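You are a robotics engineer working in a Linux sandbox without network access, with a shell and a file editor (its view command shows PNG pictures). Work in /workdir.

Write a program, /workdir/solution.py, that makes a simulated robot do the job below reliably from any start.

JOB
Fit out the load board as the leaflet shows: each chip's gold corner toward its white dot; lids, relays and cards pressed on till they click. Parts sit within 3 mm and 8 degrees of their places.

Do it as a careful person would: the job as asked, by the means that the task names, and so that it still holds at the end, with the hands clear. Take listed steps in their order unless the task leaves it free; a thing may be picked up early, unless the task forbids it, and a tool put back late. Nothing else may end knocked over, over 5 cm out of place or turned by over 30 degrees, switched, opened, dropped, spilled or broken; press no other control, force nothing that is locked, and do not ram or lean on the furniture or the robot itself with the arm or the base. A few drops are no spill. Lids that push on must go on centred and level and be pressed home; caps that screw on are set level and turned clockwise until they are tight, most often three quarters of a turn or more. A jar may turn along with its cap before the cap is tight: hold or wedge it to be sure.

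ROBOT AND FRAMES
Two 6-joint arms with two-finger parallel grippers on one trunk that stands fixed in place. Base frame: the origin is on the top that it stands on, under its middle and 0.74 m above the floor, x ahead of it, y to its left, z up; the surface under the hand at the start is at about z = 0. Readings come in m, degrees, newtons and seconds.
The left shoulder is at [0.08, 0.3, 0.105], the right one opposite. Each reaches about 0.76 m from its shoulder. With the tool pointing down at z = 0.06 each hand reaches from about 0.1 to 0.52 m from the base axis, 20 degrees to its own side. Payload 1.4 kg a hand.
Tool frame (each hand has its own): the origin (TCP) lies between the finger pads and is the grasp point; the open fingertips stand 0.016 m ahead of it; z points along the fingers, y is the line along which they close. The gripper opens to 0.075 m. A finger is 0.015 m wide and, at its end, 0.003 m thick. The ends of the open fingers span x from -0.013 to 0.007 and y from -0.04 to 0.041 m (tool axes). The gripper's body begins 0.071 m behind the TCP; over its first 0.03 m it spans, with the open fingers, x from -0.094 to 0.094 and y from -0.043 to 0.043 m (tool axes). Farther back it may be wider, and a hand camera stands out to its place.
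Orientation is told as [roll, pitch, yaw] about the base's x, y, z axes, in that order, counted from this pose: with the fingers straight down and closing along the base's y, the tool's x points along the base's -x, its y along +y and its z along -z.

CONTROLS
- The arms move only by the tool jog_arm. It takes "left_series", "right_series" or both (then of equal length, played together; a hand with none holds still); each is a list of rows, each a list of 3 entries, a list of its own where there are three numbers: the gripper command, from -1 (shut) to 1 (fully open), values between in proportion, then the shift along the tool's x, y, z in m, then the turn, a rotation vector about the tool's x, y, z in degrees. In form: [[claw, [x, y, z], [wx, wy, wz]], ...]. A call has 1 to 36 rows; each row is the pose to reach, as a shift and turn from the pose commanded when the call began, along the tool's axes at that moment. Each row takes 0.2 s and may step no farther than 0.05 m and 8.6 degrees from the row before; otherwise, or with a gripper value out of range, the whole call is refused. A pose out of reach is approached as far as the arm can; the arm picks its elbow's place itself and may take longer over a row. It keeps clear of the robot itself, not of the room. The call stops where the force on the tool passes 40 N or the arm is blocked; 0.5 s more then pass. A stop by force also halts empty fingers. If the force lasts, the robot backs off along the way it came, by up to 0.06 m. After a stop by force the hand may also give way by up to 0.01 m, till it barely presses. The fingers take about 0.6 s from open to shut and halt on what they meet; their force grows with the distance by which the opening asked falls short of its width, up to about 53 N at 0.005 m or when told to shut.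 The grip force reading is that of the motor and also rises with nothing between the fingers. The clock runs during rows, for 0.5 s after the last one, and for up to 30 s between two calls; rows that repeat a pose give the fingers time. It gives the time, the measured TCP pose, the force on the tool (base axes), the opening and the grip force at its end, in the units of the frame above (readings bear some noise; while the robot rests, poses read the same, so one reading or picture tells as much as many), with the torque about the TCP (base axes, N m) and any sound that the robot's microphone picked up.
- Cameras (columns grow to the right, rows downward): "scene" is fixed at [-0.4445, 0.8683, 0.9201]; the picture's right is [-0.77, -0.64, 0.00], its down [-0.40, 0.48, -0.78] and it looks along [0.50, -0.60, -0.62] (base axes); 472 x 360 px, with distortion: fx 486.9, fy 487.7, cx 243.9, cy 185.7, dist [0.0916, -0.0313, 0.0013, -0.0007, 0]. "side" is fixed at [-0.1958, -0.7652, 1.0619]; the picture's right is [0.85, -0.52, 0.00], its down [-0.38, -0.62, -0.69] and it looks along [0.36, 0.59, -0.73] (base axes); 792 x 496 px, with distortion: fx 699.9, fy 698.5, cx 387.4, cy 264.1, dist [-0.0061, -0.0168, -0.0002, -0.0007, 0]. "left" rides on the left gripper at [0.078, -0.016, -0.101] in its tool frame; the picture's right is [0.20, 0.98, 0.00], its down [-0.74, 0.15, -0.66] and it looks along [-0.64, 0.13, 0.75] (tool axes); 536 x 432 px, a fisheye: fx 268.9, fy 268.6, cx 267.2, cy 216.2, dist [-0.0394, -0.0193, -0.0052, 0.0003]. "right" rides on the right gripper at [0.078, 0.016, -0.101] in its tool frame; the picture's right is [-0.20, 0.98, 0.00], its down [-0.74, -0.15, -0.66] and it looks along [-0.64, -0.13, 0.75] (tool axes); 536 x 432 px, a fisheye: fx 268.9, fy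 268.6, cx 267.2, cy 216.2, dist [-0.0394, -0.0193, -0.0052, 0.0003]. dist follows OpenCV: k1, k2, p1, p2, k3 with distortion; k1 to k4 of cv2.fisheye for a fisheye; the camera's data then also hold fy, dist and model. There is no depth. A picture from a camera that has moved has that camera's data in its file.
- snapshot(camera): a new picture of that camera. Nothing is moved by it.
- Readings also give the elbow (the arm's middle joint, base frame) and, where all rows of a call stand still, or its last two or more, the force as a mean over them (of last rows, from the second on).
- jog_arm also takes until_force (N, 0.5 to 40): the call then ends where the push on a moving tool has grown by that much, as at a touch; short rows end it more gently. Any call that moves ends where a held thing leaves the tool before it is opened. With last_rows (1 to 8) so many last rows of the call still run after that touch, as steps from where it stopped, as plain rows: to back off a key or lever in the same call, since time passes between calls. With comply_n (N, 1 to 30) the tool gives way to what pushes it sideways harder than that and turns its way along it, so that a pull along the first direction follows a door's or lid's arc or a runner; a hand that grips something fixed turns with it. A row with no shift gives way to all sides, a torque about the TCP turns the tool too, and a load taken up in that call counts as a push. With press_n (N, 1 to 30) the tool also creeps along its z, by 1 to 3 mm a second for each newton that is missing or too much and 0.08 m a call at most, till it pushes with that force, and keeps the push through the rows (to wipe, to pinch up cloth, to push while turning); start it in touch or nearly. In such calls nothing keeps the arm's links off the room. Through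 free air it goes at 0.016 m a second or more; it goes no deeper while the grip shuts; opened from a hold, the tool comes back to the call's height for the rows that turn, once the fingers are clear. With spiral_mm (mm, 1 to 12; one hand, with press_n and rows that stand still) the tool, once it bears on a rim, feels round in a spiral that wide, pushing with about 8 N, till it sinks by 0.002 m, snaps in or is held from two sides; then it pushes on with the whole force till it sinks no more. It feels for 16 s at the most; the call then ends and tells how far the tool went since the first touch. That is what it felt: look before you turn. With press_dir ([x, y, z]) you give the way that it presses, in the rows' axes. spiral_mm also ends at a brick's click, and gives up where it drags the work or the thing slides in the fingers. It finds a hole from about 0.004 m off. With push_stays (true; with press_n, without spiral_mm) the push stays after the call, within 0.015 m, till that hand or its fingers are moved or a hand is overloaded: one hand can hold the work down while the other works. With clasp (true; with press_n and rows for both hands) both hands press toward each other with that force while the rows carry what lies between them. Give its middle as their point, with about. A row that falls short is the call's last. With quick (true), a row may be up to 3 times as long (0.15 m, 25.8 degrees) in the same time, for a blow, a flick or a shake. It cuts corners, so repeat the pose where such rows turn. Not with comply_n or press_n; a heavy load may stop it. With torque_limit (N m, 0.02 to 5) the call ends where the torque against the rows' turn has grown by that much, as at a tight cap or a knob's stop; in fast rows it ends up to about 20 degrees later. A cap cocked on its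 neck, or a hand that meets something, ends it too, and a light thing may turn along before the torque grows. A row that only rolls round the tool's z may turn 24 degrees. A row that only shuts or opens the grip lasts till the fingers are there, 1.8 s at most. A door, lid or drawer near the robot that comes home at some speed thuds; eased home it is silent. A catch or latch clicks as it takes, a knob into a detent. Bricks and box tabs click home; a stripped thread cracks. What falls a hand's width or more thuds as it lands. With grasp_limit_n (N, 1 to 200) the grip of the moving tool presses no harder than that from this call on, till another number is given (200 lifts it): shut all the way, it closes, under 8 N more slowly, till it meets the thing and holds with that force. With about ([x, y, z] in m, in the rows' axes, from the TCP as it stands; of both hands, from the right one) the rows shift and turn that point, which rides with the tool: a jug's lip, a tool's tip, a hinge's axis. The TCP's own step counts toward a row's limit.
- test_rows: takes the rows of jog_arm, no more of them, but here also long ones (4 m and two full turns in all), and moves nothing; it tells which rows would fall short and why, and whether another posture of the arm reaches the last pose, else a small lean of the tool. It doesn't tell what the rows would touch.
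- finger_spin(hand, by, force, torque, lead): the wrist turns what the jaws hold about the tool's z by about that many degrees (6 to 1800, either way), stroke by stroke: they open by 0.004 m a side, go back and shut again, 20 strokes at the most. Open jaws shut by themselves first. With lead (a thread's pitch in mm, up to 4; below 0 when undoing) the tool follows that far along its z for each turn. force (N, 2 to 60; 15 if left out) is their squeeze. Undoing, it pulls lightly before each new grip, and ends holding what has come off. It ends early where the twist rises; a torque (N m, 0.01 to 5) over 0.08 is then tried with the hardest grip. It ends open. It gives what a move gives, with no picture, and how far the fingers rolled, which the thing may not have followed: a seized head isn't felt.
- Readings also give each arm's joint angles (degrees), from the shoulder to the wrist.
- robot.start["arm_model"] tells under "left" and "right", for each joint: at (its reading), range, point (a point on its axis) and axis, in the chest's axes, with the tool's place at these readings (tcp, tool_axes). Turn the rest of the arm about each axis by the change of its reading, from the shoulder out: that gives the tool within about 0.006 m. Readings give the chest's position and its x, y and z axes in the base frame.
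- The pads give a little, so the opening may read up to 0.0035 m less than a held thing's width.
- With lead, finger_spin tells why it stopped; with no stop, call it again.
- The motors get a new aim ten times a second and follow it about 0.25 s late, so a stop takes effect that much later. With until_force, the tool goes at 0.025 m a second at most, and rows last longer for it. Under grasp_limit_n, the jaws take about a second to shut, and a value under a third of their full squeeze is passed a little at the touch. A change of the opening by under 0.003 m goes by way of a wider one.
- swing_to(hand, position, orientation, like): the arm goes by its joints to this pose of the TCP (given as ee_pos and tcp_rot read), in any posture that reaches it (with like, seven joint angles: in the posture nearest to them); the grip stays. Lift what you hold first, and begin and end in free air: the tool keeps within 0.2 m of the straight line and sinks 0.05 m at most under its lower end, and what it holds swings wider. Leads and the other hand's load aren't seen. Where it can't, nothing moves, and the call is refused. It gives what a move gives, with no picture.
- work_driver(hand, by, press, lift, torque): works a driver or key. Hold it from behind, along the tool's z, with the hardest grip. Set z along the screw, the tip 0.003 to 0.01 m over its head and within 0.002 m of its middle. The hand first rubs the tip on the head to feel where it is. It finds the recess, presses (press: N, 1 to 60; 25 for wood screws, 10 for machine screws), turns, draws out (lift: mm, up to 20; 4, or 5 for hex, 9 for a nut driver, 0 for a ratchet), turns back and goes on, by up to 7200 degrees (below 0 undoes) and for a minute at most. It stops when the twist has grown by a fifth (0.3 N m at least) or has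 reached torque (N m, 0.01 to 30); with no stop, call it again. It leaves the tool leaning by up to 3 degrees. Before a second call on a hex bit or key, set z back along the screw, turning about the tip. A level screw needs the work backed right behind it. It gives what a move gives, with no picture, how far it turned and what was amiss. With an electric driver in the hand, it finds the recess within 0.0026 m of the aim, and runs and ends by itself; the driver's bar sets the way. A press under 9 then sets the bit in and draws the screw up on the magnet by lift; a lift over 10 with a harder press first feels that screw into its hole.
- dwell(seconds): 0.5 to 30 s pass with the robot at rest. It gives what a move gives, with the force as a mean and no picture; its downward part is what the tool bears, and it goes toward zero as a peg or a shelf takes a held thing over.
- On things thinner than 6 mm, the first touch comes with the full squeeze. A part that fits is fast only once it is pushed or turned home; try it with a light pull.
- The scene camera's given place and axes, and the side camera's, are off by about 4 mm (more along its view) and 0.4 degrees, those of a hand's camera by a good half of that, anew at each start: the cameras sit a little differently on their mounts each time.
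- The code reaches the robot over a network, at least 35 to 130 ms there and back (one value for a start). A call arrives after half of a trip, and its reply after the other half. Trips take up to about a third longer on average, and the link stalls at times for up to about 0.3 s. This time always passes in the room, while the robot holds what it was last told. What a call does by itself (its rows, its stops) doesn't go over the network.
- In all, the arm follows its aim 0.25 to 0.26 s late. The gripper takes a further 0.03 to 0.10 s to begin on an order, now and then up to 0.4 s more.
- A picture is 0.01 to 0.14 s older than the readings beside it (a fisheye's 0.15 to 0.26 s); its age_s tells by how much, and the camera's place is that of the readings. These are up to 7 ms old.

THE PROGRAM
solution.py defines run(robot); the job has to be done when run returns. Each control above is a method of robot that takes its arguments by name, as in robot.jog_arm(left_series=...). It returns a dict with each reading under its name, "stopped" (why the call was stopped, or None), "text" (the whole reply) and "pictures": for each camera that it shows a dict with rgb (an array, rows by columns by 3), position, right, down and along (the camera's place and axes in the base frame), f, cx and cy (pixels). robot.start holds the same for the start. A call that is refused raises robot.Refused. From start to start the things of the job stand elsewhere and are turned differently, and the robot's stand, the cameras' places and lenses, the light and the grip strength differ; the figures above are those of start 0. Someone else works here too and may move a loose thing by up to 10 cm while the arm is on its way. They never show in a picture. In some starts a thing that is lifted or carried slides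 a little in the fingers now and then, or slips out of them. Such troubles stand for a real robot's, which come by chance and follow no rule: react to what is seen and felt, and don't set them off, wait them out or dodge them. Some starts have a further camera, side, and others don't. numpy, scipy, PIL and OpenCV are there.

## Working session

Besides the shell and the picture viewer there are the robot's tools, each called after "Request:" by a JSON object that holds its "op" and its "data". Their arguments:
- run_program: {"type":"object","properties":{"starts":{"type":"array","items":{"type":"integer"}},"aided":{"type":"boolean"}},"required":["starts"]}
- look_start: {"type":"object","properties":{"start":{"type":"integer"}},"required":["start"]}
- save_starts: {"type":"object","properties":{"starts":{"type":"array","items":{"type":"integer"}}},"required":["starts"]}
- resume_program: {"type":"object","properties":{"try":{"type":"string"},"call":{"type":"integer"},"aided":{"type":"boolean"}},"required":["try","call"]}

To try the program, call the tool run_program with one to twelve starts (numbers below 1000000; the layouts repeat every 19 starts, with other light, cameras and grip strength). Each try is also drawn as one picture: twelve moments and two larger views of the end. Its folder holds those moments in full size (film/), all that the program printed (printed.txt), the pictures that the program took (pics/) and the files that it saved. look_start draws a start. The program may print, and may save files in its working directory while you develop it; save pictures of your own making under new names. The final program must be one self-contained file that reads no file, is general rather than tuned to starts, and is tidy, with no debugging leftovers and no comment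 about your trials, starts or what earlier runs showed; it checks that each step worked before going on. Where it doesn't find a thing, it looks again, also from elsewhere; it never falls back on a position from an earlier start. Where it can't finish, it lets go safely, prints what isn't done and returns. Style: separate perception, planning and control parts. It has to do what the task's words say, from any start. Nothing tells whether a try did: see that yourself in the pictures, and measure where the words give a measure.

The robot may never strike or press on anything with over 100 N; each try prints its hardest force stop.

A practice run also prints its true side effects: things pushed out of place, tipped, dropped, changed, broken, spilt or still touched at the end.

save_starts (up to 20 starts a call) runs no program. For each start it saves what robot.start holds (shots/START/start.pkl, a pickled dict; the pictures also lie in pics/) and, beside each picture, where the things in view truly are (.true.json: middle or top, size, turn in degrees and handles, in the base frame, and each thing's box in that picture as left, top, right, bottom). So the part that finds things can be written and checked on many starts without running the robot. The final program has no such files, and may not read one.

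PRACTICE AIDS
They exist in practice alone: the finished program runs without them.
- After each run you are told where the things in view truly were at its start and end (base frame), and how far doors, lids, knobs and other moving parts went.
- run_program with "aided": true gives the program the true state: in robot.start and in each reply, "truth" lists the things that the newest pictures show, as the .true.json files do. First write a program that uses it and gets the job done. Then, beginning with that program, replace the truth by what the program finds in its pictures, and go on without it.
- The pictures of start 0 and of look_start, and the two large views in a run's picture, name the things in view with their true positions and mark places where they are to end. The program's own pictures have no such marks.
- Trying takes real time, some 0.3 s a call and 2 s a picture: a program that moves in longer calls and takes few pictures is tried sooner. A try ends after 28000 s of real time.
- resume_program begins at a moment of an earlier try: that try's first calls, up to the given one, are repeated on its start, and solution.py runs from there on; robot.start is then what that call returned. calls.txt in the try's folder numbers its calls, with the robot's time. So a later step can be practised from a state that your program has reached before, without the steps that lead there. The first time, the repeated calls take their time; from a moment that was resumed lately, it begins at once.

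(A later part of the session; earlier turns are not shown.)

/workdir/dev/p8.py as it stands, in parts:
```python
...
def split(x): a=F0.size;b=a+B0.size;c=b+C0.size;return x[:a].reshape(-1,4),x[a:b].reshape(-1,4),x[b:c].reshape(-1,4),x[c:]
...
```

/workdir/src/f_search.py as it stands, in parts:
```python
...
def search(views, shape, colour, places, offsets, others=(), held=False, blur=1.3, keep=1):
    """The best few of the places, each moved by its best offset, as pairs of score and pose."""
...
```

```bash
cd /workdir; cat > dev/h10.py <<'F'
import glob,re,os
for d in sorted(glob.glob('/workdir/runs/02[5-9]*')+glob.glob('/workdir/runs/03*')):
    if not os.path.exists(d+'/log.txt'): continue
    L=open(d+'/log.txt').read().split('\n');name=None
    for i,l in enumerate(L):
        if re.match(r'\w.* at \[',l): name=l.split(' at ')[0]
        if l.startswith('  spiral'):
            pre=[];j=i-1
            while not L[j].startswith('  in '): pre.append(L[j]);j-=1
            post=[]
            for k in range(i+1,min(i+14,len(L))):
                if L[k].startswith(('  held','  released','TROUBLE')): post.append(L[k][:40]);break
            f=lambda s:re.search(r'\[.*?\]',s).group(0)
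            print(os.path.basename(d),name,'in',f(L[j]),'home' if any('home' in p for p in pre) else '',sum('press' in p for p in pre),'sp',f(l),post)
F
python dev/h10.py
```

```text
025_start1 red card in J1 in [-1.08 -0.14 12.45]  0 sp [-0.99  0.99 13.09] ['  held 0.72 246 [ 0.08  0.05 -0.15  0.23']
025_start1 red card in J1 in [-0.9  -0.23 12.96]  0 sp [-1.31  2.16 13.36] ['  held 0.74 246 [-0.16  0.02  0.23  0.04']
025_start1 red card in J1 in [-1.01  1.02 12.88]  0 sp [-3.23  6.61  2.47] ['  released [-1.26 -2.12 -4.1 ] False #13']
026_start1 red card in J1 in [ 0.05 -0.64  8.36]  0 sp [0.24 0.25 3.73] ['  held 0.71 253 [ 1.62  0.17 -2.5   0.47']
027_start10 yellow card in J2 in [0.71 0.38 9.42]  0 sp [ 0.29 -1.46  4.16] ['  released [-0.18 -1.13  0.54] True #530']
027_start16 heat sink on site 2 in [-0.07  1.34  9.17]  0 sp [1.18 1.82 9.48] ['  held 0.78 66 [ 0.13 -0.07 -0.23  0.14 ']
027_start16 heat sink on site 2 in [-0.89  0.07  9.59]  0 sp [ 1.6  -0.34 -0.18] ['  released [ 1.55 -0.21 -0.41] False #30']
027_start16 red card in J1 in [-0.22 -0.19  6.02] home 7 sp [7.06 0.69 0.68] ['  held 0.52 160 [-2.94  0.35  3.57  1.59']
027_start16 red card in J1 in [0.44 0.64 2.47] home 6 sp [3.07 1.3  0.83] ['  held 0.55 153 [-1.09  0.07 -1.08  1.33']
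027_start16 red card in J1 in [1.   0.57 0.8 ] home 6 sp [3.13 1.29 1.21] ["TROUBLE Stopped('the part does not go in"]
027_start16 yellow card in J2 in [0.68 0.11 8.93]  0 sp [-0.14  0.84  5.21] ['  released [0.22 0.07 4.59] True #657']
027_start3 chip on site 2 in [-0.68  0.39  4.02]  0 sp [-0.76 -0.69  5.08] ['  held 0.83 89 [-0.17  0.02  0.14  0.11 ']
027_start3 heat sink on site 1 in [ 0.81 -0.58  6.99] home 0 sp [-0.18 -0.47  7.51] ['  held 0.83 67 [-0.01  0.01  0.03 -0.25 ']
027_start3 heat sink on site 1 in [ 1.75 -0.03  7.28] home 0 sp [-0.02 -0.61  8.13] ['  held 0.82 67 [ 0.12 -0.05 -0.12 -0.18 ']
027_start3 heat sink on site 1 in [1.31 0.12 6.66] home 0 sp [ 0.11 -0.66  7.28] ["TROUBLE Stopped('the part does not go in"]
027_start3 heat sink on site 1 in [-0.91  0.32  9.06]  0 sp [-2.09 -1.44  9.54] ['  held 0.93 67 [ 0.15 -0.03 -0.11  0.16 ']
027_start3 orange relay in K3 in [-0.97 -0.17  6.6 ]  0 sp [ 1.67 -0.13  2.1 ] ['  released [ 1.1  -0.44  0.  ] True #465']
027_start3 orange relay in K4 in [ 0.3  -0.42  3.94] home 6 sp [ 3.5  -5.35  5.31] ['  held 0.7 29 [-0.79 -0.   -0.27  0.07 -']
027_start3 orange relay in K4 in [-0.62  0.5   4.1 ] home 6 sp [ 0.18 -3.88  4.88] ['  released [ 0.89 -3.38  5.09] False #52']
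028_start19 yellow card in J2 in [ 1.06 -2.4   8.9 ]  0 sp [ 0.79 -5.04 10.36] ['  held 2.41 0 [ 0.   -0.02  0.03 -0.03 -']
028_start19 yellow card in J2 in [-1.51  0.47  9.03]  0 sp [-2.29 -1.75  9.75] ['  held 2.37 0 [-0.08 -0.01  0.12  0.    ']
028_start21 red card in J1 in [-0.05  0.05 11.43]  0 sp [-0.93  0.49 12.35] ['  held 2.07 0 [ 0.06 -0.   -0.07 -0.06  ']
028_start21 red card in J1 in [ 0.32  1.07 11.12]  0 sp [-0.36  2.25 12.09] ['  held 2.11 0 [ 0.04  0.   -0.06 -0.08  ']
028_start21 red card in J1 in [-0.1  -0.07 10.97]  0 sp [-1.04  0.72 12.22] ["TROUBLE Stopped('the part does not go in"]
028_start21 red card in J1 in [ 0.17 -1.08 12.64]  0 sp [-0.6  -2.36 14.17] ['  held 2.17 0 [ 0.07 -0.05 -0.1  -0.01  ']
028_start21 red card in J1 in [ 0.76 -0.08 12.84]  0 sp [-0.8  -1.11 14.24] ['  held 2.09 0 [ 0.05 -0.03 -0.1  -0.    ']
028_start21 red card in J1 in [-0.05 -0.6  12.9 ]  0 sp [ 0.32 -2.86 13.94] ["TROUBLE Stopped('the part does not go in"]
028_start21 red card in J1 in [-0.12 -0.41  2.58] home 1 sp [ -1.55  -3.84 -17.36] ['  held 1.14 0 [ 0.72 -0.07 -0.88  0.03  ']
028_start21 red card in J1 in [-0.45 -0.18  1.3 ] home 1 sp [ -0.83  -1.82 -19.26] ['  released [-0.59 -1.18 -4.17] False #69']
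028_start21 yellow card in J2 in [0.98 0.79 9.71]  0 sp [-0.38  0.11  4.48] ['  released [-0.3  -0.55  1.06] True #879']
028_start21 red card in J1 in [ 0.16 -0.05 11.55]  0 sp [-0.18  0.18 12.44] ['  held 2.04 0 [ 0.09 -0.03 -0.11 -0.08  ']
028_start21 red card in J1 in [-0.21 -0.41 11.39]  0 sp [-1.57  0.05 12.35] ['  held 2.06 0 [ 0.09  0.01 -0.14 -0.07  ']
028_start21 red card in J1 in [-0.66 -0.92 11.51]  0 sp [-1.66 -0.47 12.66] ["TROUBLE Stopped('the part does not go in"]
028_start21 red card in J1 in [ 0.04  0.06 11.07]  0 sp [-0.47  0.54 12.26] ['  held 2.14 0 [ 0.01 -0.06 -0.03 -0.02  ']
028_start21 red card in J1 in [ 0.3   0.32 11.35]  0 sp [-0.25  0.4  12.33] ['  held 2.09 0 [-0.   -0.04  0.   -0.05  ']
028_start21 red card in J1 in [ 0.23  0.11 12.04]  0 sp [-1.51  0.89 12.63] ["TROUBLE Stopped('the part does not go in"]
028_start21 red card in J1 in [ 0.46  0.58 11.15]  0 sp [ 0.07  1.05 12.15] ['  held 2.08 0 [-0.03 -0.01  0.03 -0.04  ']
028_start21 red card in J1 in [-0.75 -4.26  0.49]  0 sp [-0.99 -4.9  -0.05] ['  held 2.06 0 [ 0.1  -0.   -0.12 -0.03  ']
028_start21 red card in J1 in [ 0.5   0.63 11.03]  0 sp [ 0.4   1.77 12.06] ["TROUBLE Stopped('the part does not go in"]
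028_start21 red card in J1 in [ 0.12 -0.63 11.18]  0 sp [-0.59 -0.67 12.17] ['  held 2.04 0 [ 0.06 -0.02 -0.08 -0.06  ']
028_start21 red card in J1 in [ 0.25  1.05 11.09]  0 sp [-0.31  2.19 12.22] ['  held 2.04 0 [ 0.07 -0.   -0.08 -0.04  ']
028_start21 red card in J1 in [-1.12 -1.44 11.15]  0 sp [-3.54 -6.17  0.21] ["TROUBLE Stopped('the part does not go in"]
028_start21 red card in J1 in [ 0.34 -0.14 11.29]  0 sp [-0.93  0.99 12.39] ['  held 2.13 0 [ 0.07 -0.02 -0.11 -0.02  ']
028_start21 red card in J1 in [ 0.17 -0.25 11.3 ]  0 sp [ 0.63 -0.15 12.19] ['  held 2.13 0 [ 0.18  0.   -0.24 -0.06  ']
028_start21 red card in J1 in [ 0.07 -0.29 11.38]  0 sp [ 0.48 -0.11 12.12] ["TROUBLE Stopped('the part does not go in"]
028_start24 white relay in K2 in [-0.65 -0.41  6.39]  0 sp [-0.8  -0.32  3.49] ['  released [-0.83 -0.41  1.73] True #359']
028_start24 orange relay in K3 in [-0.46  0.79  7.93]  0 sp [-0.69  0.98  4.09] ['  released [-0.6  -0.14  3.95] True #386']
028_start24 red card in J1 in [-0.97  1.97 13.54]  0 sp [-0.72  8.74  2.94] ['  held 1.9 0 [ 0.19  0.07 -0.25  0.12  0']
028_start24 red card in J1 in [-1.11  1.25 13.77]  0 sp [-1.9   9.23  3.57] ['  held 1.91 0 [-0.21 -0.01  0.26  0.07  ']
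028_start24 red card in J1 in [-1.63  2.37 14.03]  0 sp [-3.36  9.39  3.42] ["TROUBLE Stopped('the part does not go in"]
028_start24 red card in J1 in [1.2  0.48 5.59] home 7 sp [-0.26 -4.59  6.23] ['  held 1.48 0 [-0.24  0.    0.39  0.01  ']
028_start24 red card in J1 in [0.62 0.36 5.4 ] home 7 sp [-1.   -4.31  5.44] ['  held 1.43 0 [-0.39 -0.25  0.55  0.26  ']
028_start24 red card in J1 in [ 0.46 -0.31  4.66] home 7 sp [-0.05 -3.87  4.65] ["TROUBLE Stopped('the part does not go in"]
028_start25 red card in J1 in [ 0.05  0.83 12.58]  0 sp [-2.18  6.3   2.06] ['  held 2.0 0 [ 0.08  0.01 -0.12  0.09  0']
028_start25 red card in J1 in [ 0.06 -2.59  9.34]  0 sp [-0.33 -2.99  7.35] ['  released [ 0.05 -1.99  5.53] True #443']
028_start28 heat sink on site 2 in [-0.94  1.13  9.02]  0 sp [-1.29  1.09  9.41] ['  held 2.11 0 [-0.    0.01  0.03 -0.04  ']
028_start28 red card in J1 in [-1.4   0.64 10.32]  0 sp [2.23 1.12 8.7 ] ['  held 1.83 0 [ 0.01 -0.02 -0.02 -0.03 -']
028_start32 red card in J1 in [-0.35  0.76  9.92]  0 sp [1.33 2.34 5.54] ['  released [1.49 1.73 1.02] True #951']
028_start33 red card in J1 in [ 0.03 -0.23 10.28]  0 sp [-0.08  0.18 11.32] ['  held 1.81 0 [ 0.02  0.02 -0.05  0.04  ']
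028_start33 red card in J1 in [ 0.37  0.17 10.33]  0 sp [ 0.27  0.49 11.61] ['  held 1.73 0 [-0.02 -0.01  0.05  0.01  ']
028_start33 red card in J1 in [ 0.07  0.09 10.57]  0 sp [ 0.27  0.38 11.38] ["TROUBLE Stopped('the part does not go in"]
028_start33 red card in J1 in [-0.19 -0.24 11.29]  0 sp [-0.32 -0.53 12.59] ['  held 1.99 0 [-0.03  0.02  0.06  0.03 -']
028_start33 red card in J1 in [ 0.2   0.36 11.23]  0 sp [-0.38 -0.52 12.36] ['  held 2.07 0 [ 0.08  0.02 -0.07  0.07 -']
028_start33 red card in J1 in [ 0.62 -0.38 11.33]  0 sp [ 0.35 -1.17 12.65] ["TROUBLE Stopped('the part does not go in"]
028_start33 red card in J1 in [-0.86 -1.38 12.03]  0 sp [-3.38 -8.2   1.96] ['  held 2.13 0 [-0.12 -0.01  0.16  0.08  ']
028_start33 red card in J1 in [-0.12 -0.55 12.04]  0 sp [-0.37 -1.98 13.04] ['  held 2.11 0 [-0.05  0.04  0.05  0.02 -']
028_start33 red card in J1 in [ 0.6   0.27 12.11]  0 sp [ 1.1  -1.68 13.14] ["TROUBLE Stopped('the part does not go in"]
028_start33 red card in J1 in [1.32 2.01 1.12] home 2 sp [ 1.68  1.71 -1.75] ['  held 2.38 0 [-1.8   0.    2.63 -0.04 -']
028_start33 red card in J1 in [-0.88 -0.28  6.62] home 7 sp [-2.46 -5.    7.35] ['  held 2.24 0 [-0.05 -0.    0.06  0.02 -']
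028_start36 red card in J1 in [-0.71 -0.09 11.84]  0 sp [ 0.15 -2.02 12.74] ['  held 1.96 0 [ 0.06  0.01 -0.05  0.02  ']
028_start36 red card in J1 in [ 0.69 -0.63 11.76]  0 sp [ 1.37 -2.55 12.48] ['  held 2.04 0 [-0.    0.06  0.02  0.01 -']
028_start36 red card in J1 in [ 0.8  -0.43 11.51]  0 sp [ 1.52 -2.29 12.53] ["TROUBLE Stopped('the part does not go in"]
028_start36 red card in J1 in [ 1.22  1.24 10.45]  0 sp [0.41 0.22 8.35] ['  released [0.19 1.4  6.45] True #666']
028_start36 yellow card in J2 in [0.98 0.14 9.98]  0 sp [3.72 0.15 9.35] ['  held 2.34 0 [-0.11  0.    0.15  0.    ']
032_start61 orange relay in K1 in [-1.04 -0.33  7.92]  0 sp [-1.29 -0.23  8.81] ['  held 2.42 0 [-0.03  0.01 -0.04  0.02 -']
033_start46 heat sink on site 2 in [1.45 1.38 8.92]  0 sp [2.13 2.44 9.78] ['  held 2.16 0 [-0.06  0.01  0.07 -0.1  -']
033_start46 yellow card in J2 in [-1.32 -0.21  9.62]  0 sp [-1.58 -1.13 10.53] ['  held 2.54 0 [-0.03 -0.01  0.03  0.04 -']
033_start49 socket lid on site 1 in [-1.32  1.39  7.  ]  0 sp [0.17 0.25 1.43] ['  released [ 0.72 -0.07 -0.32] True #233']
033_start49 heat sink on site 1 in [-2.5  -1.82  9.5 ]  0 sp [-2.01 -0.92  9.86] ['  held 2.06 0 [-0.08 -0.01  0.09  0.03  ']
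033_start49 orange relay in K1 in [0.35 1.38 9.3 ]  0 sp [1.03 1.96 9.65] ['  held 2.15 0 [-0.16 -0.03  0.46  0.    ']
033_start49 orange relay in K1 in [-0.2   0.13  6.77]  0 sp [ 0.64 -1.19  2.84] ['  released [ 0.5  -0.68  1.04] True #382']
033_start49 white relay in K2 in [0.34 0.17 6.31] home 7 sp [-0.68 -0.87  2.47] ['  held 2.11 0 [-6.5   0.01  6.63 -0.01  ']
033_start49 white relay in K2 in [-0.08 -0.45  2.05] home 7 sp [ 0.83 -0.84  2.2 ] ['  released [ 0.55 -0.76  1.89] False #45']
033_start49 orange relay in K4 in [0.46 0.41 7.24]  0 sp [ 0.61 -0.62  2.92] ['  released [ 0.59 -0.45  2.8 ] True #687']
033_start50 white relay in K2 in [-0.22 -0.09  6.11]  0 sp [-0.86 -0.23  3.26] ['  released [-0.72 -0.09  2.96] True #316']
033_start50 orange relay in K3 in [-0.03 -0.23  6.25] home 7 sp [-0.53 -0.6   2.7 ] ['  held 2.0 0 [ 0.24 -0.06 -0.21  0.01  0']
033_start50 orange relay in K3 in [-0.63  1.24  6.8 ] home 7 sp [-1.09  0.98  5.32] ['  released [-0.75  1.58  5.31] False #39']
033_start51 white relay in K2 in [-0.67  0.09  6.34]  0 sp [-0.    1.82  6.48] ['  held 1.77 0 [ 0.12  0.03 -0.21  0.08 -']
033_start51 white relay in K2 in [ 0.02 -0.06  6.64]  0 sp [0.99 1.74 7.14] ['  held 1.87 0 [ 0.33  0.08 -0.68  0.04 -']
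033_start51 white relay in K2 in [0.51 0.69 7.2 ]  0 sp [1.33 2.68 7.69] ["TROUBLE Stopped('the part does not go in"]
033_start51 orange relay in K3 in [1.62 0.38 4.63] home 6 sp [1.69 0.18 2.34] ['  held 1.42 0 [ 0.02 -0.07 -0.    0.01 -']
033_start51 orange relay in K3 in [1.44 0.79 5.08] home 6 sp [ 2.03 -0.43  2.5 ] ['  released [0.96 1.07 2.11] False #614']
033_start51 white relay in K2 in [1.62 0.48 5.54] home 7 sp [ 0.29 -1.15  6.5 ] ['  held 1.34 0 [-1.16  0.32  3.06 -0.12  ']
033_start51 white relay in K2 in [-0.17  0.32  2.42] home 7 sp [-0.27 -0.92  2.82] ['  released [-0.44 -1.24  2.31] False #91']
033_start53 orange relay in K1 in [-0.18 -0.21  7.01]  0 sp [-0.73 -0.46  2.63] ['  released [-0.24  0.33  2.74] True #297']
033_start53 red card in J1 in [ 0.51 -0.02  8.32]  0 sp [0.38 0.17 4.57] ['  released [0.33 0.3  4.32] True #425']
033_start53 yellow card in J2 in [-0.62 -0.65  8.69]  0 sp [-0.05  0.06  5.18] ['  released [-0.65 -0.3   2.67] True #460']
033_start56 orange relay in K4 in [ 0.18 -0.23  9.71]  0 sp [ 1.03  0.32 10.63] ['  held 1.95 0 [ 0.44  0.11 -0.83 -0.01  ']
033_start56 orange relay in K4 in [-0.61 -0.93 10.48]  0 sp [ 0.48 -0.1  11.63] ['  held 2.02 0 [-0.01 -0.05  0.07  0.   -']
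033_start56 orange relay in K4 in [ 0.23  0.32 10.69]  0 sp [ 0.23  1.24 11.96] ["TROUBLE Stopped('the part does not go in"]
```

```bash
cd /workdir; grep -n "K4" runs/033_start56/log.txt | head; awk '/orange relay in K4 at/{c++} c==1' runs/033_start56/log.txt | grep -v 'board fit' | cut -c1-150 | head -50; grep -n -i "spiral" runs/033_start56/trace.txt | cut -c1-400 | head; tail -c 600 runs/033_start56/trace.txt
```

```text
295:orange relay in K4 at [ 519. -314.   14.] right 0.5 ('final', 8, 8, 16, 32) #357
345:orange relay in K4 at [399.  17.  15.] right 0.7 ('final', 8, 8, 21, 37) #417
377: SEAT orange relay in K4 2.3 [0.12 0.54 1.   1.22 0.2  1.07] #448
orange relay in K4 at [ 519. -314.   14.] right 0.5 ('final', 8, 8, 16, 32) #357
 inspect 2.59 [-0.73 -0.4   0.62 -0.57  0.82 -0.72] #360
 down [ 0.38 -0.19 -0.51  0.    0.08  0.07] #361
 closed 15.1 [0.48 0.03 0.48 0.   0.08 0.07] #362
  held 2.02 0 [ 2.32  0.39 -1.54  0.08  0.43  0.23] #365
  board [-0.79 -0.55 -0.3  -0.25  0.02 -0.14] #365
  now [-0.59 -0.14 10.54] 0.17 #366
  now [ 0.63  0.21 10.93] 0.3 #367
  now [ 0.35  1.01 10.41] 0.27 #368
  held 1.99 0 [ 0.43  0.14 -0.47  0.01  0.29  0.1 ] #369
  board [ 0.23 -0.17  0.08  0.04  0.09 -0.08] #369
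  now [-0.88 -0.62 10.52] 0.32 #370
  now [-0.13 -0.12 10.27] 0.2 #371
  in [ 0.18 -0.23  9.71] 8.0 [2.1, 2.1, 9.6] #372
  pushed [-0.1   0.08  8.82] [2.1, 1.6, 11.7] #373
  spiral [ 1.03  0.32 10.63] [-0.3, 0.1, 1.0] #376
  held 1.95 0 [ 0.44  0.11 -0.83 -0.01  0.    0.11] #379
  board [-0.03 -0.17 -0.01  0.07 -0.04  0.04] #379
  now [ 0.37  1.51 11.04] 0.32 #380
  now [-0.3  -1.34 11.03] 0.35 #381
  now [ 0.   -0.61 11.11] 0.4 #382
  held 1.92 0 [ 0.04  0.04 -0.07 -0.06 -0.04  0.06] #383
  board [-0.14  0.26 -0.34 -0.14 -0.01 -0.01] #383
  now [-0.76 -0.5  11.36] 0.22 #384
  now [-0.32 -0.44 11.57] 0.28 #385
  now [-0.98 -0.78 11.52] 0.42 #386
  in [-0.61 -0.93 10.48] 8.0 [0.4, 1.1, 9.7] #387
  pushed [-0.35 -0.69  9.8 ] [-0.3, -0.2, 12.7] #388
  spiral [ 0.48 -0.1  11.63] [2.2, 0.2, 0.9] #391
  held 2.02 0 [-0.01 -0.05  0.07  0.   -0.04  0.04] #394
  board [ 0.2  -0.5   0.53  0.14  0.09  0.08] #394
  now [ 0.28  0.5  11.18] 0.09 #395
  now [-0.39 -0.14 10.84] 0.17 #396
  held 1.95 0 [ 0.06  0.04 -0.19 -0.05 -0.08  0.06] #397
  board [-0.01  0.23 -0.49 -0.05  0.04 -0.08] #397
  now [-0.13 -0.48 11.8 ] 0.17 #398
  now [-0.9  -0.97 11.64] 0.29 #399
  now [ 0.09  0.21 11.5 ] 0.17 #400
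  in [ 0.23  0.32 10.69] 8.0 [1.8, 1.0, 10.9] #401
  pushed [0.19 0.65 9.92] [0.1, 0.5, 12.9] #402
  spiral [ 0.23  1.24 11.96] [0.9, -1.1, 0.7] #405
TROUBLE Stopped('the part does not go in') [([330, -44, 29], -90.0, 1), ([330, 32, 29], 90.0, 0), ([330, -79, 37], 91.0, 1)] #407
  held 1.92 0 [ 0.29  0.05  1.45 -0.05 -0.64 -0.03] #411
 set down [ 0.32  1.08  3.08  0.28 -0.19  0.05] [-0.54  0.99  3.08] #414
375:375 658.8 jog r 2 {'press_n': 5, 'spiral_mm': 3, 'press_dir': [0.14665114092318826, 0.0013663278237370548, 0.9891873311027618]} [42.2, 16.2, 0.0, 101.9, 51.7, 81.6, -47.2] P [325, -69, 51] F [-2.5, -2.1, 6.2] M [-0.1, 0.08, -0.04] w 15.1 the right tool went since the first touch: [0.0, 0.0005, -0.0001]
390:390 691.0 jog r 2 {'press_n': 5, 'spiral_mm': 3, 'press_dir': [0.14154251859590075, 0.008204758324871381, 0.989898175253576]} [42.8, 15.5, 0.0, 102.9, 50.7, 82.6, -46.8] P [325, -69, 52] F [-3.3, -2.8, 6.1] M [-0.06, 0.0, 0.01] w 15.1 the right tool went since the first touch: [0.0, 0.0006, -0.0001]
404:404 722.1 jog r 2 {'press_n': 5, 'spiral_mm': 3, 'press_dir': [0.14157062074983803, 0.00783062840498752, 0.9898971868832077]} [42.0, 17.1, 0.0, 100.8, 52.8, 81.3, -47.4] P [326, -69, 51] F [-4.0, -3.3, 7.0] M [-0.05, 0.06, -0.01] w 15.1 the right tool went since the first touch: [0.0002, 0.0004, -0.0001]
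 [284, -124, 74] F [1.7, 0.5, 13.1] M [-0.11, 0.15, 0.01] w 54.7 heard: snap
537 954.1 jog r 2  [40.3, 2.9, 0.0, 112.0, 57.4, 82.8, -48.9] P [285, -125, 75] F [1.3, 1.2, 3.2] M [-0.07, 0.16, -0.01] w 54.7
538 955.3 jog r 2  [40.3, 2.9, 0.0, 112.0, 57.4, 82.8, -48.9] P [285, -125, 75] F [0.9, 0.8, 1.3] M [-0.07, 0.01, 0.0] w 62.1
539 956.6 jog r 4  [40.3, 1.7, 0.0, 105.4, 65.3, 82.7, -49.0] P [284, -126, 110] F [0.4, -0.5, -0.8] M [0.0, -0.02, 0.01] w 62.1
540 snap 
541 962.7 jog r 24  [-54.9, -4.8, 0.0, 102.6, 59.9, 90.3, 0.2] P [232, -545, 155] F [-0.3, 0.4, -0.2] M [0.02, 0.01, 0.02] w 62.1
```

```bash
cd /workdir; cat dev/harness.py; cat dev/q2.py
```

```text
import os;os.environ['OMP_NUM_THREADS']=os.environ['OPENBLAS_NUM_THREADS']='1'
import sys,time,pickle,io,copyreg,glob;sys.path[:0]=['/workdir/src','/workdir/dev']
import importlib,builtins;builtins.NCALL=0
TOP=importlib.import_module(sorted(os.path.basename(f)[:-3] for f in glob.glob('/workdir/src/*.py'))[-1]);globals().update({k:v for k,v in vars(TOP).items() if not k.startswith('__')})
np.set_printoptions(precision=2,suppress=True,linewidth=170)
NAMED={**{'K'+k.name:k for k in KINDS},**{'S'+k.name:k.shape for k in KINDS},**{'T'+s.name:s for s in STEPS},'board':BOARD,'tray':TRAY}
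IDS={id(v):k for k,v in NAMED.items()}
class Proxy:
    def __init__(s,robot): s.r=robot;s.start=robot.start;s.Refused=robot.Refused;s.n=0;s.last=robot.start;s.truth=[];s.time=robot.start['time']
    def __getattr__(s,name):
        f=getattr(s.r,name)
        def g(**k):
            s.n+=1;s.last=f(**k);s.time=s.last.get('time',s.time)
            r=s.last
            if name!='snapshot':
                h=k.get('hand') or ('left' if 'left_series' in k else 'right')
                tx=[l for l in r['text'].split('\n') if not l.startswith(('left_','right_','chest','time')) and 'joints allow' not in l]
                with open('trace.txt','a') as o: print(s.n,s.time,name[:3],h[0],len(k.get(h+'_series',[])),{a:b for a,b in k.items() if 'series' not in a and name=='jog_arm'} or '',r[h+'_joint angles'],'P',[round(1000*x) for x in r[h+'_ee_pos']],'F',r[h+'_wrist_force'],'M',r[h+'_moment'],'w',round(1000*r[h+'_width'],1),*[t[:150] for t in tx],file=o)
            else:
                with open('trace.txt','a') as o: print(s.n,'snap',[l for l in r['text'].split('\n') if 'heard' in l] or '',file=o)
            builtins.NCALL=s.n
            if 'truth' in s.last and name=='snapshot': s.truth=s.last['truth']
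            return s.last
        return g
def _mkview(d):
    v=View.__new__(View);v.__dict__.update(d);v.rgb=cv2.imread(v.rgb) if isinstance(v.rgb,str) else cv2.imdecode(v.rgb,1);v.locate(v.tool,invert(v.tool)@v.camera);return v
class P(pickle.Pickler):
    def persistent_id(s,o): return 'robot' if isinstance(o,Proxy) else IDS.get(id(o))
    def reducer_override(s,o):
        if isinstance(o,View):
            import hashlib;d=dict(o.__dict__);n='/workdir/ck/views/'+hashlib.md5(o.rgb.tobytes()).hexdigest()+'.png'
            if not os.path.exists(n): cv2.imwrite(n,o.rgb)
            d['rgb']=n;d['zones']=None;return _mkview,(d,)
        if isinstance(o,Surroundings):
            import zlib;return _mksu,(zlib.compress(pickle.dumps(o.__dict__),1),)
        return NotImplemented
def _mksu(b):
    import zlib;o=Surroundings.__new__(Surroundings);o.__dict__.update(pickle.loads(zlib.decompress(b)));return o
def dump(o,name):
    with open(name,'wb') as f: P(f).dump(o)
def load(name,robot=None):
    class U(pickle.Unpickler):
        def persistent_load(s,k): return robot if k=='robot' else NAMED[k]
    return U(open(name,'rb')).load()
def checkpoint(job,tag,step=None):
    robot=job.cell.arms['left'].robot;run=os.path.basename(os.getcwd())
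    if step is not None:
        nm={'chip':'set-up chip','red card':'red plug-in card','yellow card':'yellow plug-in card'}.get(step.kind.name,step.kind.name);c=apply(job.cell.board@step.seat,step.kind.shape.middle())
        ts=[t for t in robot.truth if t['name']==nm]
        if ts: t=min(ts,key=lambda t:norm(np.array(t['centre'])*1000-c));log(' TRUTH',(np.array(t['centre'])*1000-c).round(),t['yaw'],t['tilt'],t.get('foot_top_z'))
    os.makedirs('/workdir/ck/views',exist_ok=True);job.calls=robot.n;dump(job,f'/workdir/ck/{run}_{tag}@{robot.time}.pkl');log(f'CK {tag} call {robot.n} t {robot.time} cpu {time.process_time():.0f}')
def restore(robot):
    st=robot.start
    if st['time']<1: return None
    s=os.getcwd().split('start')[-1];fs=sorted(glob.glob(f'/workdir/ck/*_start{s}_*@*.pkl'))[::-1]
    d=[abs(float(f.split('@')[1][:-4])-st['time']) for f in fs];f=fs[int(np.argmin(d))]
    log('restored',os.path.basename(f),round(min(d),2));return load(f,robot)
def dev_run(robot,hook=None):
    robot=Proxy(robot);job=restore(robot)
    if job is None: job=Job(robot)
    elif isinstance(job,Survey): s=job;job=Job.__new__(Job);job.survey=s;job.cell=s.cell;s.decoys=[];s.cell.felt=[];s.cell.mishaps={h:[] for h in SIDES};job.calls={'0':52,'1':54,'9':53,'4':43}[os.getcwd().split('start')[-1]];[setattr(p,'detours',0) for p in s.cell.loose]
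    robot.n=getattr(job,'calls',0)
    if hook: return hook(job,robot)
    job.work();job.finish()
def log(*a):
    with open('log.txt','a') as f: print(*[round(x,2) if isinstance(x,float) else x for x in a],'#%d'%NCALL,file=f)
def show(name,view,*things,z=2.0,box=500,at=None):
    """overlay picture; things = (shape,pose,others,held)"""
    c=view.project(apply(things[0][1],things[0][0].middle()) if at is None else at)
    A=np.array([[z,0,box/2-z*c[0]],[0,z,box/2-z*c[1]]]);im=cv2.warpAffine(view.rgb[:,:,::-1].copy(),A,(box,box),flags=cv2.INTER_CUBIC);im=(255*(im/255.)**.7).astype(np.uint8)
    for S,T,others,held in things:
        pts=visible_edges(view,S,T,others,held)
        if len(pts[0])>3:
            e=find_edges(view,T,pts,2)
            for q,r in zip(e.pixels,abs(e.offsets).min(1)): cv2.circle(im,tuple(np.round((A@[*q,1])*8).astype(int)),6,((255,255,0) if held else (0,255,0)) if r<.7 else (0,0,255),-1,cv2.LINE_AA,3)
    im=np.ascontiguousarray(im);cv2.putText(im,name,(5,18),0,.55,(0,255,255));show.n+=1;cv2.imwrite('s%03d_%s.jpg'%(show.n,name.replace(' ','_')),im,[1,88])
show.n=0
import builtins;builtins.log=log;builtins.checkpoint=checkpoint;builtins.show=show;builtins.tw=lambda T:tw(T)
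def tw(T): return to_twist(T)/TWIST_UNITS
def keep(name,o):
    os.makedirs('/workdir/ck/keep',exist_ok=True);dump(o,f'/workdir/ck/keep/{os.path.basename(os.getcwd())}_{NCALL:04d}_{name}.pkl')
def truth(robot,kind):
    nm={'chip':'set-up chip','red card':'red plug-in card','yellow card':'yellow plug-in card'}.get(kind.name,kind.name)
    return [([round(1000*x) for x in t['centre']],t['yaw'],t['tilt']) for t in robot.truth if t['name']==nm]
builtins.keep=keep;builtins.truth=truth
def why(e):
    import traceback
    return repr(e) if isinstance(e,(Stopped,Lost)) else 'BUG '+''.join(traceback.format_exception(e))
builtins.why=why
from vw import *
builtins.log=lambda *a:None
items=pickle.load(open("/tmp/q1.pkl","rb"));items=[it for i,it in enumerate(items) if (it[0]!="028_start36" or i%15==0) and not (it[0]=="033_start49" and it[1]>600)];out=[]
for run,n,col,at in items[int(sys.argv[1]):int(sys.argv[2])]:
    cell=job_at(run,'9').cell;kind=WHITE_RELAY if col=='white' else ORANGE_RELAY
    v=view_at(run,n,cell.calibration);others=[t for t in cell.things() if t[0] is not kind.shape];t=time.time()
    m=better(*[find_at(kind,[v],np.array(at)*(1,1,0),h,others,True) for h in ({0,14} if at[2]>19 else {0})])
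    if m.pose is not None and m.quality>1: m=better(m,find_at(kind,[v],apply(m.pose,kind.shape.middle())*(1,1,0),14*(at[2]>19),others,True))
    if m.pose is None: m=Match(0,pose(position=at))
    out.append((f'{run[-2:]} {n} q{m.quality:.2f} z{m.pose[2,2]:.1f} {time.time()-t:.1f}s',v,kind.shape,m.pose))
sheet_of(out,7,2.2,200)
```

```bash
cd /workdir; grep -E "^ (down|closed)" runs/033_start49/log.txt | cut -c1-90 | head -40; awk '/white relay in K2 at/{c++} c==1' runs/033_start49/log.txt | head -8; for r in 46 50 51 53 55 56 49; do python - <<F
import re,numpy as np
v=np.array([[float(x) for x in l.split('[')[1].split(']')[0].split()] for l in open('/workdir/runs/033_start$r/log.txt') if l.startswith('  now')])
d=np.array([[float(x) for x in l.split('[')[1].split(']')[0].split()][:3] for l in open('/workdir/runs/033_start$r/log.txt') if l.startswith(' down')])
print($r,len(v),'now rms',np.sqrt((v[:,:2]**2).mean(0)).round(2),'down rms',np.sqrt((d**2).mean(0)).round(2))
F
done
```

```text
 down [ 0.41 -0.17 -0.63 -0.18 -0.09 -0.16] #56
 closed 54.7 [ 0.49 -0.26 -0.85 -0.28 -0.09 -0.11] #57
 down [-1.42  0.23  1.47  0.07  0.02 -0.13] #79
 closed 41.0 [-1.13  0.67  1.77 -0.04  0.12 -0.23] #80
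 down [ 0.43 -0.24  0.49  0.28  0.09  0.26] #101
 closed 55.2 [ 0.78 -0.29  0.59  0.27  0.1   0.46] #102
 down [0.19 0.19 0.   0.05 0.25 0.01] #124
 closed 55.1 [-1.01  0.28 -0.78  0.05  0.05  0.01] #125
 down [-0.4   2.18  0.69 -0.13 -0.04 -0.11] #151
 closed 26.0 [ 0.16  2.77  0.82 -0.13 -0.13 -0.12] #152
 down [-0.7   0.02  0.09 -0.17  0.13 -0.18] #172
 closed 26.2 [-0.71  0.51  1.01 -0.27  0.14 -0.33] #173
 down [-0.17  0.45  0.31  0.07 -0.11  0.06] #185
 closed 25.8 [ 0.92  0.38  2.75  0.16  0.6  -0.05] #186
 down [ 0.15  0.68  0.05 -0.43 -0.13 -0.09] #212
 closed 54.7 [ 0.06  0.71  0.33 -0.43 -0.23 -0.09] #213
 down [-0.36  0.32 -0.97 -0.13 -0.12 -0.15] #240
 closed 54.9 [-0.36  0.32 -0.96 -0.1  -0.12 -0.33] #241
 down [ 0.09 -0.49 -0.41  0.34 -0.17 -0.13] #271
 closed 30.4 [-0.48 -1.02 -0.36  0.45 -0.27 -0.09] #272
 down [ 0.28 -0.2  -0.19  0.2   0.13 -0.04] #317
 closed 30.4 [ 0.32 -0.18  0.38  0.24 -0.07  0.13] #318
 down [-0.24 -0.5  -0.21  0.14  0.02 -0.06] #342
 closed 15.1 [-0.75 -0.28  1.04 -0.05 -0.09 -0.06] #343
 down [ 1.5   0.27  4.55 -0.09  0.43 -0.05] #391
 closed 19.9 [ 1.48  0.3   4.55 -0.18  0.43  0.01] #392
 down [-0.07  0.16 -0.15 -0.15  0.18 -0.26] #532
 closed 21.5 [ 0.19  0.17 -1.3  -0.54  0.26 -0.16] #533
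 down [-0.72  2.35  1.42 -0.78 -0.22 -0.03] #635
 closed 15.0 [-0.93  1.8   1.29 -0.69 -0.2  -0.34] #636
 down [ 1.86  0.08  1.22 -0.06  0.08  0.13] #665
 closed 15.2 [ 1.46  0.2   1.4  -0.1  -0.01  0.08] #666
 down [-0.52 -0.46 -0.37 -0.1   0.   -0.29] #693
 closed 54.6 [-0.63  0.37 -0.13 -0.29 -0.2  -0.48] #694
 down [ 1.63 -0.81  0.62  0.05 -0.16 -0.24] #710
 closed 54.7 [ 1.42 -0.49  0.96  0.15 -0.25 -0.23] #711
 down [ 1.2  -1.17  1.14  0.15  0.04 -0.11] #768
 closed 54.9 [ 1.37 -0.44  0.56  0.24  0.25  0.18] #769
 down [-0.5   0.16  1.14 -0.    0.02 -0.07] #783
 closed 54.9 [-0.2  -0.55  0.93  0.3  -0.08 -0.08] #784
white relay in K2 at [  47. -151.   15.] left 0.9 ('final', 8, 8, 21, 37) #383
 inspect 2.58 [ 1.26 -0.18  1.59  0.15  1.09 -0.63] #388
 down [ 1.5   0.27  4.55 -0.09  0.43 -0.05] #391
 closed 19.9 [ 1.48  0.3   4.55 -0.18  0.43  0.01] #392
  held 1.74 0 [-1.64 -0.01 -0.2   0.01 -1.06 -0.01] #395
  board fit 0.9 792 #395
  board [ 1.23  0.25  0.33 -0.06 -0.05  0.19] #395
  now [-0.69 -0.7  11.46] 0.16 #396
46 85 now rms [0.73 0.82] down rms [0.57 0.57 0.58]
50 81 now rms [0.81 0.74] down rms [0.55 0.54 0.87]
51 83 now rms [0.65 0.58] down rms [0.57 0.72 0.68]
53 65 now rms [0.76 0.67] down rms [0.66 0.62 0.99]
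55 80 now rms [0.83 0.7 ] down rms [0.51 0.83 0.65]
56 77 now rms [0.62 0.74] down rms [0.66 0.63 0.74]
49 119 now rms [1.09 1.01] down rms [0.82 0.82 1.2 ]
```

```bash
cd /workdir; sed -n '386,394p' runs/033_start49/trace.txt | cut -c1-220; grep -E "^(38[6-9]|39[0-4]) " runs/033_start49/trace.txt | cut -c1-200; grep -E "^(31[0-9]|29[0-9]|30[0-9]) " runs/033_start49/trace.txt | cut -c1-200;  cat src/e_calibration.py | head -40; head -c 1500 runs/033_start49/calls.txt
```

```text
386 710.0 jog l 36  [50.0, 29.5, 0.0, 67.4, 72.6, 88.9, 10.4] P [309, -15, 121] F [-1.6, 2.5, -1.4] M [-0.01, -0.05, -0.01] w 37.3
387 713.6 jog l 15  [91.2, 43.0, 0.0, 53.5, 77.9, 88.7, 14.6] P [36, -131, 87] F [0.5, 9.9, -2.5] M [-0.05, -0.03, -0.01] w 37.3
388 snap 
389 716.0 jog l 8  [90.6, 42.8, 0.0, 65.9, 64.7, 89.2, 13.9] P [42, -135, 34] F [-1.4, -0.4, 0.5] M [-0.01, -0.01, 0.03] w 37.3
390 716.9 jog l 2  [90.5, 43.4, 0.0, 65.0, 65.4, 89.1, 13.5] P [43, -136, 33] F [-0.1, 1.9, 0.5] M [0.01, -0.03, 0.06] w 37.3
391 717.9 jog l 2  [90.6, 43.3, 0.0, 65.6, 64.8, 89.0, 13.6] P [42, -136, 32] F [-0.5, -5.8, 0.5] M [0.05, 0.02, 0.03] w 37.3
392 719.1 jog l 2  [90.6, 43.3, 0.0, 65.6, 64.8, 89.0, 13.6] P [42, -136, 32] F [-0.5, -3.0, -0.4] M [0.0, 0.02, 0.01] w 19.9
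393 720.3 jog l 3  [90.4, 43.1, 0.0, 61.4, 69.1, 88.9, 13.4] P [43, -137, 51] F [0.3, -1.0, -1.5] M [0.02, -0.02, 0.07] w 19.9
394 725.6 jog l 23  [45.0, 35.7, 0.0, 72.8, 69.6, 93.3, 44.4] P [329, 0, 56] F [3.5, -3.0, -0.6] M [0.02, 0.05, -0.04] w 19.9
386 710.0 jog l 36  [50.0, 29.5, 0.0, 67.4, 72.6, 88.9, 10.4] P [309, -15, 121] F [-1.6, 2.5, -1.4] M [-0.01, -0.05, -0.01] w 37.3
387 713.6 jog l 15  [91.2, 43.0, 0.0, 53.5, 77.9, 88.7, 14.6] P [36, -131, 87] F [0.5, 9.9, -2.5] M [-0.05, -0.03, -0.01] w 37.3
388 snap 
389 716.0 jog l 8  [90.6, 42.8, 0.0, 65.9, 64.7, 89.2, 13.9] P [42, -135, 34] F [-1.4, -0.4, 0.5] M [-0.01, -0.01, 0.03] w 37.3
390 716.9 jog l 2  [90.5, 43.4, 0.0, 65.0, 65.4, 89.1, 13.5] P [43, -136, 33] F [-0.1, 1.9, 0.5] M [0.01, -0.03, 0.06] w 37.3
391 717.9 jog l 2  [90.6, 43.3, 0.0, 65.6, 64.8, 89.0, 13.6] P [42, -136, 32] F [-0.5, -5.8, 0.5] M [0.05, 0.02, 0.03] w 37.3
392 719.1 jog l 2  [90.6, 43.3, 0.0, 65.6, 64.8, 89.0, 13.6] P [42, -136, 32] F [-0.5, -3.0, -0.4] M [0.0, 0.02, 0.01] w 19.9
393 720.3 jog l 3  [90.4, 43.1, 0.0, 61.4, 69.1, 88.9, 13.4] P [43, -137, 51] F [0.3, -1.0, -1.5] M [0.02, -0.02, 0.07] w 19.9
394 725.6 jog l 23  [45.0, 35.7, 0.0, 72.8, 69.6, 93.3, 44.4] P [329, 0, 56] F [3.5, -3.0, -0.6] M [0.02, 0.05, -0.04] w 19.9
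290 513.8 jog r 3  [53.5, 26.7, 0.0, 82.2, 66.5, 90.7, 25.2] P [266, 7, 75] F [1.3, 0.8, 1.0] M [0.0, 0.0, 0.01] w 30.4
291 515.4 jog r 5  [54.0, 26.0, 0.0, 83.3, 65.5, 91.1, 25.1] P [264, 8, 75] F [2.4, 1.9, 7.2] M [-0.05, 0.05, -0.02] w 30.4
292 516.5 jog r 3  [54.1, 25.8, 0.0, 83.7, 65.2, 91.3, 25.1] P [264, 8, 75] F [0.5, -1.4, 9.9] M [-0.06, -0.04, -0.03] w 30.4
293 517.5 jog r 2  [54.0, 25.5, 0.0, 83.9, 65.0, 91.2, 24.9] P [264, 7, 75] F [2.0, 1.3, 2.9] M [-0.07, 0.02, 0.0] w 30.4
294 534.7 jog r 2 {'press_n': 5, 'spiral_mm': 3, 'press_dir': [0.15378072886766173, -0.0068211687178195415, 0.9880814536698146]} [53.5, 25.3, 0.0, 84.4, 64.2, 90.3, 23.3] P [266, 7, 74] F [0.1, 2.0, 7
295 535.5 swi r 0  [53.6, 25.2, 0.0, 84.4, 64.2, 90.1, 23.4] P [266, 7, 75] F [0.9, -0.6, 0.7] M [-0.03, 0.01, 0.03] w 30.4
296 536.4 jog r 2  [53.6, 25.2, 0.0, 84.4, 64.2, 90.1, 23.4] P [266, 7, 75] F [-0.3, 0.0, 0.8] M [-0.02, 0.03, 0.01] w 30.4
297 537.4 jog r 2  [53.9, 26.3, 0.0, 81.0, 67.5, 91.1, 25.0] P [266, 9, 83] F [-2.2, -4.3, -0.6] M [0.06, -0.01, -0.01] w 30.4
298 snap 
299 538.8 jog r 3  [54.0, 26.3, 0.0, 82.5, 66.0, 91.1, 25.5] P [265, 9, 76] F [1.1, -0.8, 0.4] M [-0.06, 0.04, 0.02] w 30.4
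300 540.0 jog r 3  [53.7, 26.4, 0.0, 82.2, 66.1, 91.3, 25.3] P [268, 8, 77] F [-0.3, 0.8, 0.8] M [-0.01, 0.02, -0.01] w 30.4
301 541.2 jog r 3  [53.8, 26.5, 0.0, 82.0, 66.3, 91.2, 25.1] P [267, 8, 77] F [-1.9, -3.1, -0.3] M [-0.02, 0.0, 0.0] w 30.4
302 snap 
303 543.0 jog r 3  [53.7, 26.5, 0.0, 82.7, 65.4, 91.0, 25.2] P [267, 9, 74] F [0.5, 1.4, 0.6] M [-0.01, 0.02, 0.0] w 30.4
304 544.1 jog r 3  [53.9, 26.5, 0.0, 82.7, 65.5, 91.1, 25.2] P [267, 9, 74] F [-2.5, -5.5, -0.3] M [0.02, -0.06, 0.02] w 30.4
305 545.3 jog r 3  [53.8, 26.5, 0.0, 82.5, 65.6, 91.1, 25.2] P [267, 9, 75] F [0.2, 1.4, 1.0] M [0.02, 0.0, -0.05] w 30.4
306 546.9 jog r 5  [53.8, 26.5, 0.0, 84.3, 63.7, 91.1, 25.2] P [267, 9, 67] F [0.0, 0.6, 0.5] M [-0.05, 0.01, -0.04] w 30.4
307 547.9 jog r 2  [53.8, 26.5, 0.0, 84.9, 63.0, 91.1, 25.2] P [267, 9, 64] F [2.0, 0.8, 3.8] M [-0.06, -0.02, 0.0] w 30.4
308 548.9 jog r 2  [53.8, 26.5, 0.0, 84.9, 63.0, 91.1, 25.2] P [267, 9, 65] F [0.3, 1.5, 3.9] M [-0.07, 0.06, 0.01] w 30.4
309 550.0 jog r 2  [53.8, 26.5, 0.0, 85.0, 62.8, 91.1, 25.2] P [267, 9, 64] F [0.7, 0.9, 1.9] M [-0.06, 0.03, 0.02] w 37.2
310 551.4 jog r 4  [53.6, 26.3, 0.0, 78.2, 70.3, 91.1, 25.1] P [268, 8, 95] F [-0.1, 0.6, -1.7] M [0.04, -0.05, -0.02] w 37.2
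311 snap 
312 553.8 jog l 2  [-55.0, -5.1, 0.0, 103.1, 60.0, 90.1, 0.0] P [230, 543, 154] F [1.0, 1.8, 0.8] M [-0.01, -0.01, 0.03] w 47.7
313 561.4 jog r 34  [-55.0, -5.0, 0.0, 102.9, 60.1, 90.2, -0.1] P [230, -544, 154] F [2.7, -1.6, 1.5] M [0.04, 0.04, -0.02] w 37.2
314 568.8 jog l 33  [32.7, 41.9, 0.0, 56.9, 71.1, 96.4, 31.2] P [439, 52, 79] F [-2.3, 1.3, -1.1] M [-0.02, -0.02, -0.02] w 47.7
315 snap 
316 571.2 jog l 8  [31.8, 44.0, 0.0, 64.4, 61.1, 96.6, 30.6] P [450, 54, 30] F [-0.9, -0.4, 1.4] M [0.0, 0.04, 0.01] w 47.7
317 572.1 jog l 2  [31.9, 43.9, 0.0, 65.1, 60.3, 96.3, 30.4] P [450, 53, 27] F [0.1, -0.3, 1.1] M [0.05, 0.06, 0.02] w 47.7
318 573.3 jog l 2  [31.9, 43.9, 0.0, 65.4, 60.0, 96.3, 30.3] P [450, 53, 27] F [2.9, -3.2, 4.6] M [0.06, 0.05, 0.01] w 30.4
319 574.5 jog l 3  [31.8, 43.9, 0.0, 61.0, 64.9, 96.3, 30.2] P [450, 54, 46] F [-1.0, -0.3, -1.8] M [-0.04, -0.06, 0.05] w 30.4
from d_view import *


# ======================================================================================================================
# Perception: where the hands truly are
# ======================================================================================================================

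# An arm's errors: camera mount (a twist), joint offsets, sag of four joints, play of the first joint, base (a twist).
MOUNT, OFFSETS, SAG, PLAY, BASE = slice(0, 6), slice(6, 12), slice(12, 16), 16, slice(17, 23)
ERROR_MEANS = np.array([0.0] * 12 + [0.3, 0.05, 0.65, -0.5] + [-0.1] + [0, 0, 0, 0, -0.8, 0])
ERROR_SPREADS = np.array([1.8, 1.6, 3.0, 0.25, 0.25, 0.25] + [0.6, 0.7, 1.0, 2.6, 2.2, 2.6] + [0.3, 0.6, 0.5, 0.4] + [0.05]
                         + [8, 8, 2.5, 0.3, 0.4, 0.01])
BOARD_SPREADS = np.array([20, 20, 0.08])
POSE_NOISE = np.array([0.3, 0.3, 0.3, 0.08, 0.08, 0.08]) * TWIST_UNITS

Sighting = namedtuple("Sighting", "hand joints swing_side seen weights")


def error_basis(joints, swing_side):
    """How the joints' offsets, sag and play add to their readings."""
    lean = sum(joints[1:4]) - 180
    pitch_load, roll_load = -sin(lean) * cos(joints[4]), sin(joints[4]) * cos(lean)
    elbow_load = sin(joints[1] + joints[2] - FOREARM_BEND) + 0.3 * pitch_load
    loads = (sin(joints[1]) + 0.6 * elbow_load, elbow_load, pitch_load, roll_load)
    return np.c_[np.eye(6), np.eye(6)[:, 1:5] * loads, np.eye(6)[:, 0] * swing_side]


def whitening(information, extra_covariance):
    covariance = np.linalg.inv(information + 1e-6 * np.eye(6)) + extra_covariance
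    return np.linalg.inv(np.linalg.cholesky((covariance + covariance.T) / 2))


class Calibration:
    """Learns both arms' errors, and the board's place, from pictures of the board and of the fingers."""

    def __init__(self, mounts):
        self.given_mounts = mounts
        self.errors = {hand: ERROR_MEANS.copy() for hand in SIDES}
        self.columns = {hand: slice(index * len(ERROR_MEANS), (index + 1) * len(ERROR_MEANS))
                        for index, hand in enumerate(SIDES)}
1 4.1 s swing_to
2 7.9 s jog_arm
3 8.7 s swing_to
4 11.5 s jog_arm
5 11.6 s snapshot
6 16.2 s jog_arm
7 20.9 s jog_arm
8 20.9 s snapshot
9 24.3 s jog_arm
10 24.3 s snapshot
11 29.5 s jog_arm
12 29.6 s snapshot
13 33.9 s jog_arm
14 34.0 s snapshot
15 38.6 s jog_arm
16 38.6 s snapshot
17 41.6 s jog_arm
18 41.7 s snapshot
19 44.4 s jog_arm
20 44.5 s snapshot
21 52.4 s jog_arm
22 58.3 s jog_arm
23 58.4 s snapshot
24 60.7 s jog_arm
25 60.7 s snapshot
26 62.6 s jog_arm
27 62.7 s snapshot
28 68.5 s jog_arm
29 68.6 s snapshot
30 70.7 s jog_arm
31 70.8 s snapshot
32 73.1 s jog_arm
33 73.2 s snapshot
34 82.0 s jog_arm
35 83.4 s jog_arm
36 83.4 s snapshot
37 85.1 s jog_arm
38 85.1 s snapshot
39 87.0 s jog_arm
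40 87.0 s snapshot
41 89.2 s jog_arm
42 91.0 s jog_arm
43 91.1 s snapshot
44 92.7 s jog_arm
45 92.8 s snapshot
46 95.0 s jog_arm
47 95.0 s snapshot
48 97.1 s jog_arm
49 97.2 s snapshot
50 128.1 s jog_arm
51 131.2 s jog_arm
52 138.5 s jog_arm
53 138.5 s snapshot
54 140.9 s jog_arm
55 141.9 s jog_arm
56 142.8 s jog_arm
57 144.0 s jog_arm
58 145.2 s jog_arm
59 151.3 s jog_arm
60 151.3 s snapshot
61 152.8 s jog_arm
62 153.9 s jog_arm
63 155.1 s jog_arm
64 155.2 s snapshot
65 156.6 s jog_arm
66 157.8 s jog_arm
67 158.9 s jog_arm
68 160.5 s jog_arm
69 162.3 s jog_arm
70 163.3 s jog_arm
71 164.4 s jog_arm
72 166.2 s jog_arm
73 166.3 s snapshot
74 169.0 s jog_arm
75 172.2 s jog_arm
76 172.3 s snapshot
77 174.5 s jog_arm
78 175.5 s jog_arm
79 176.4 s jog_arm
80 178.3 s jog_arm
81 179.5 s jo
```

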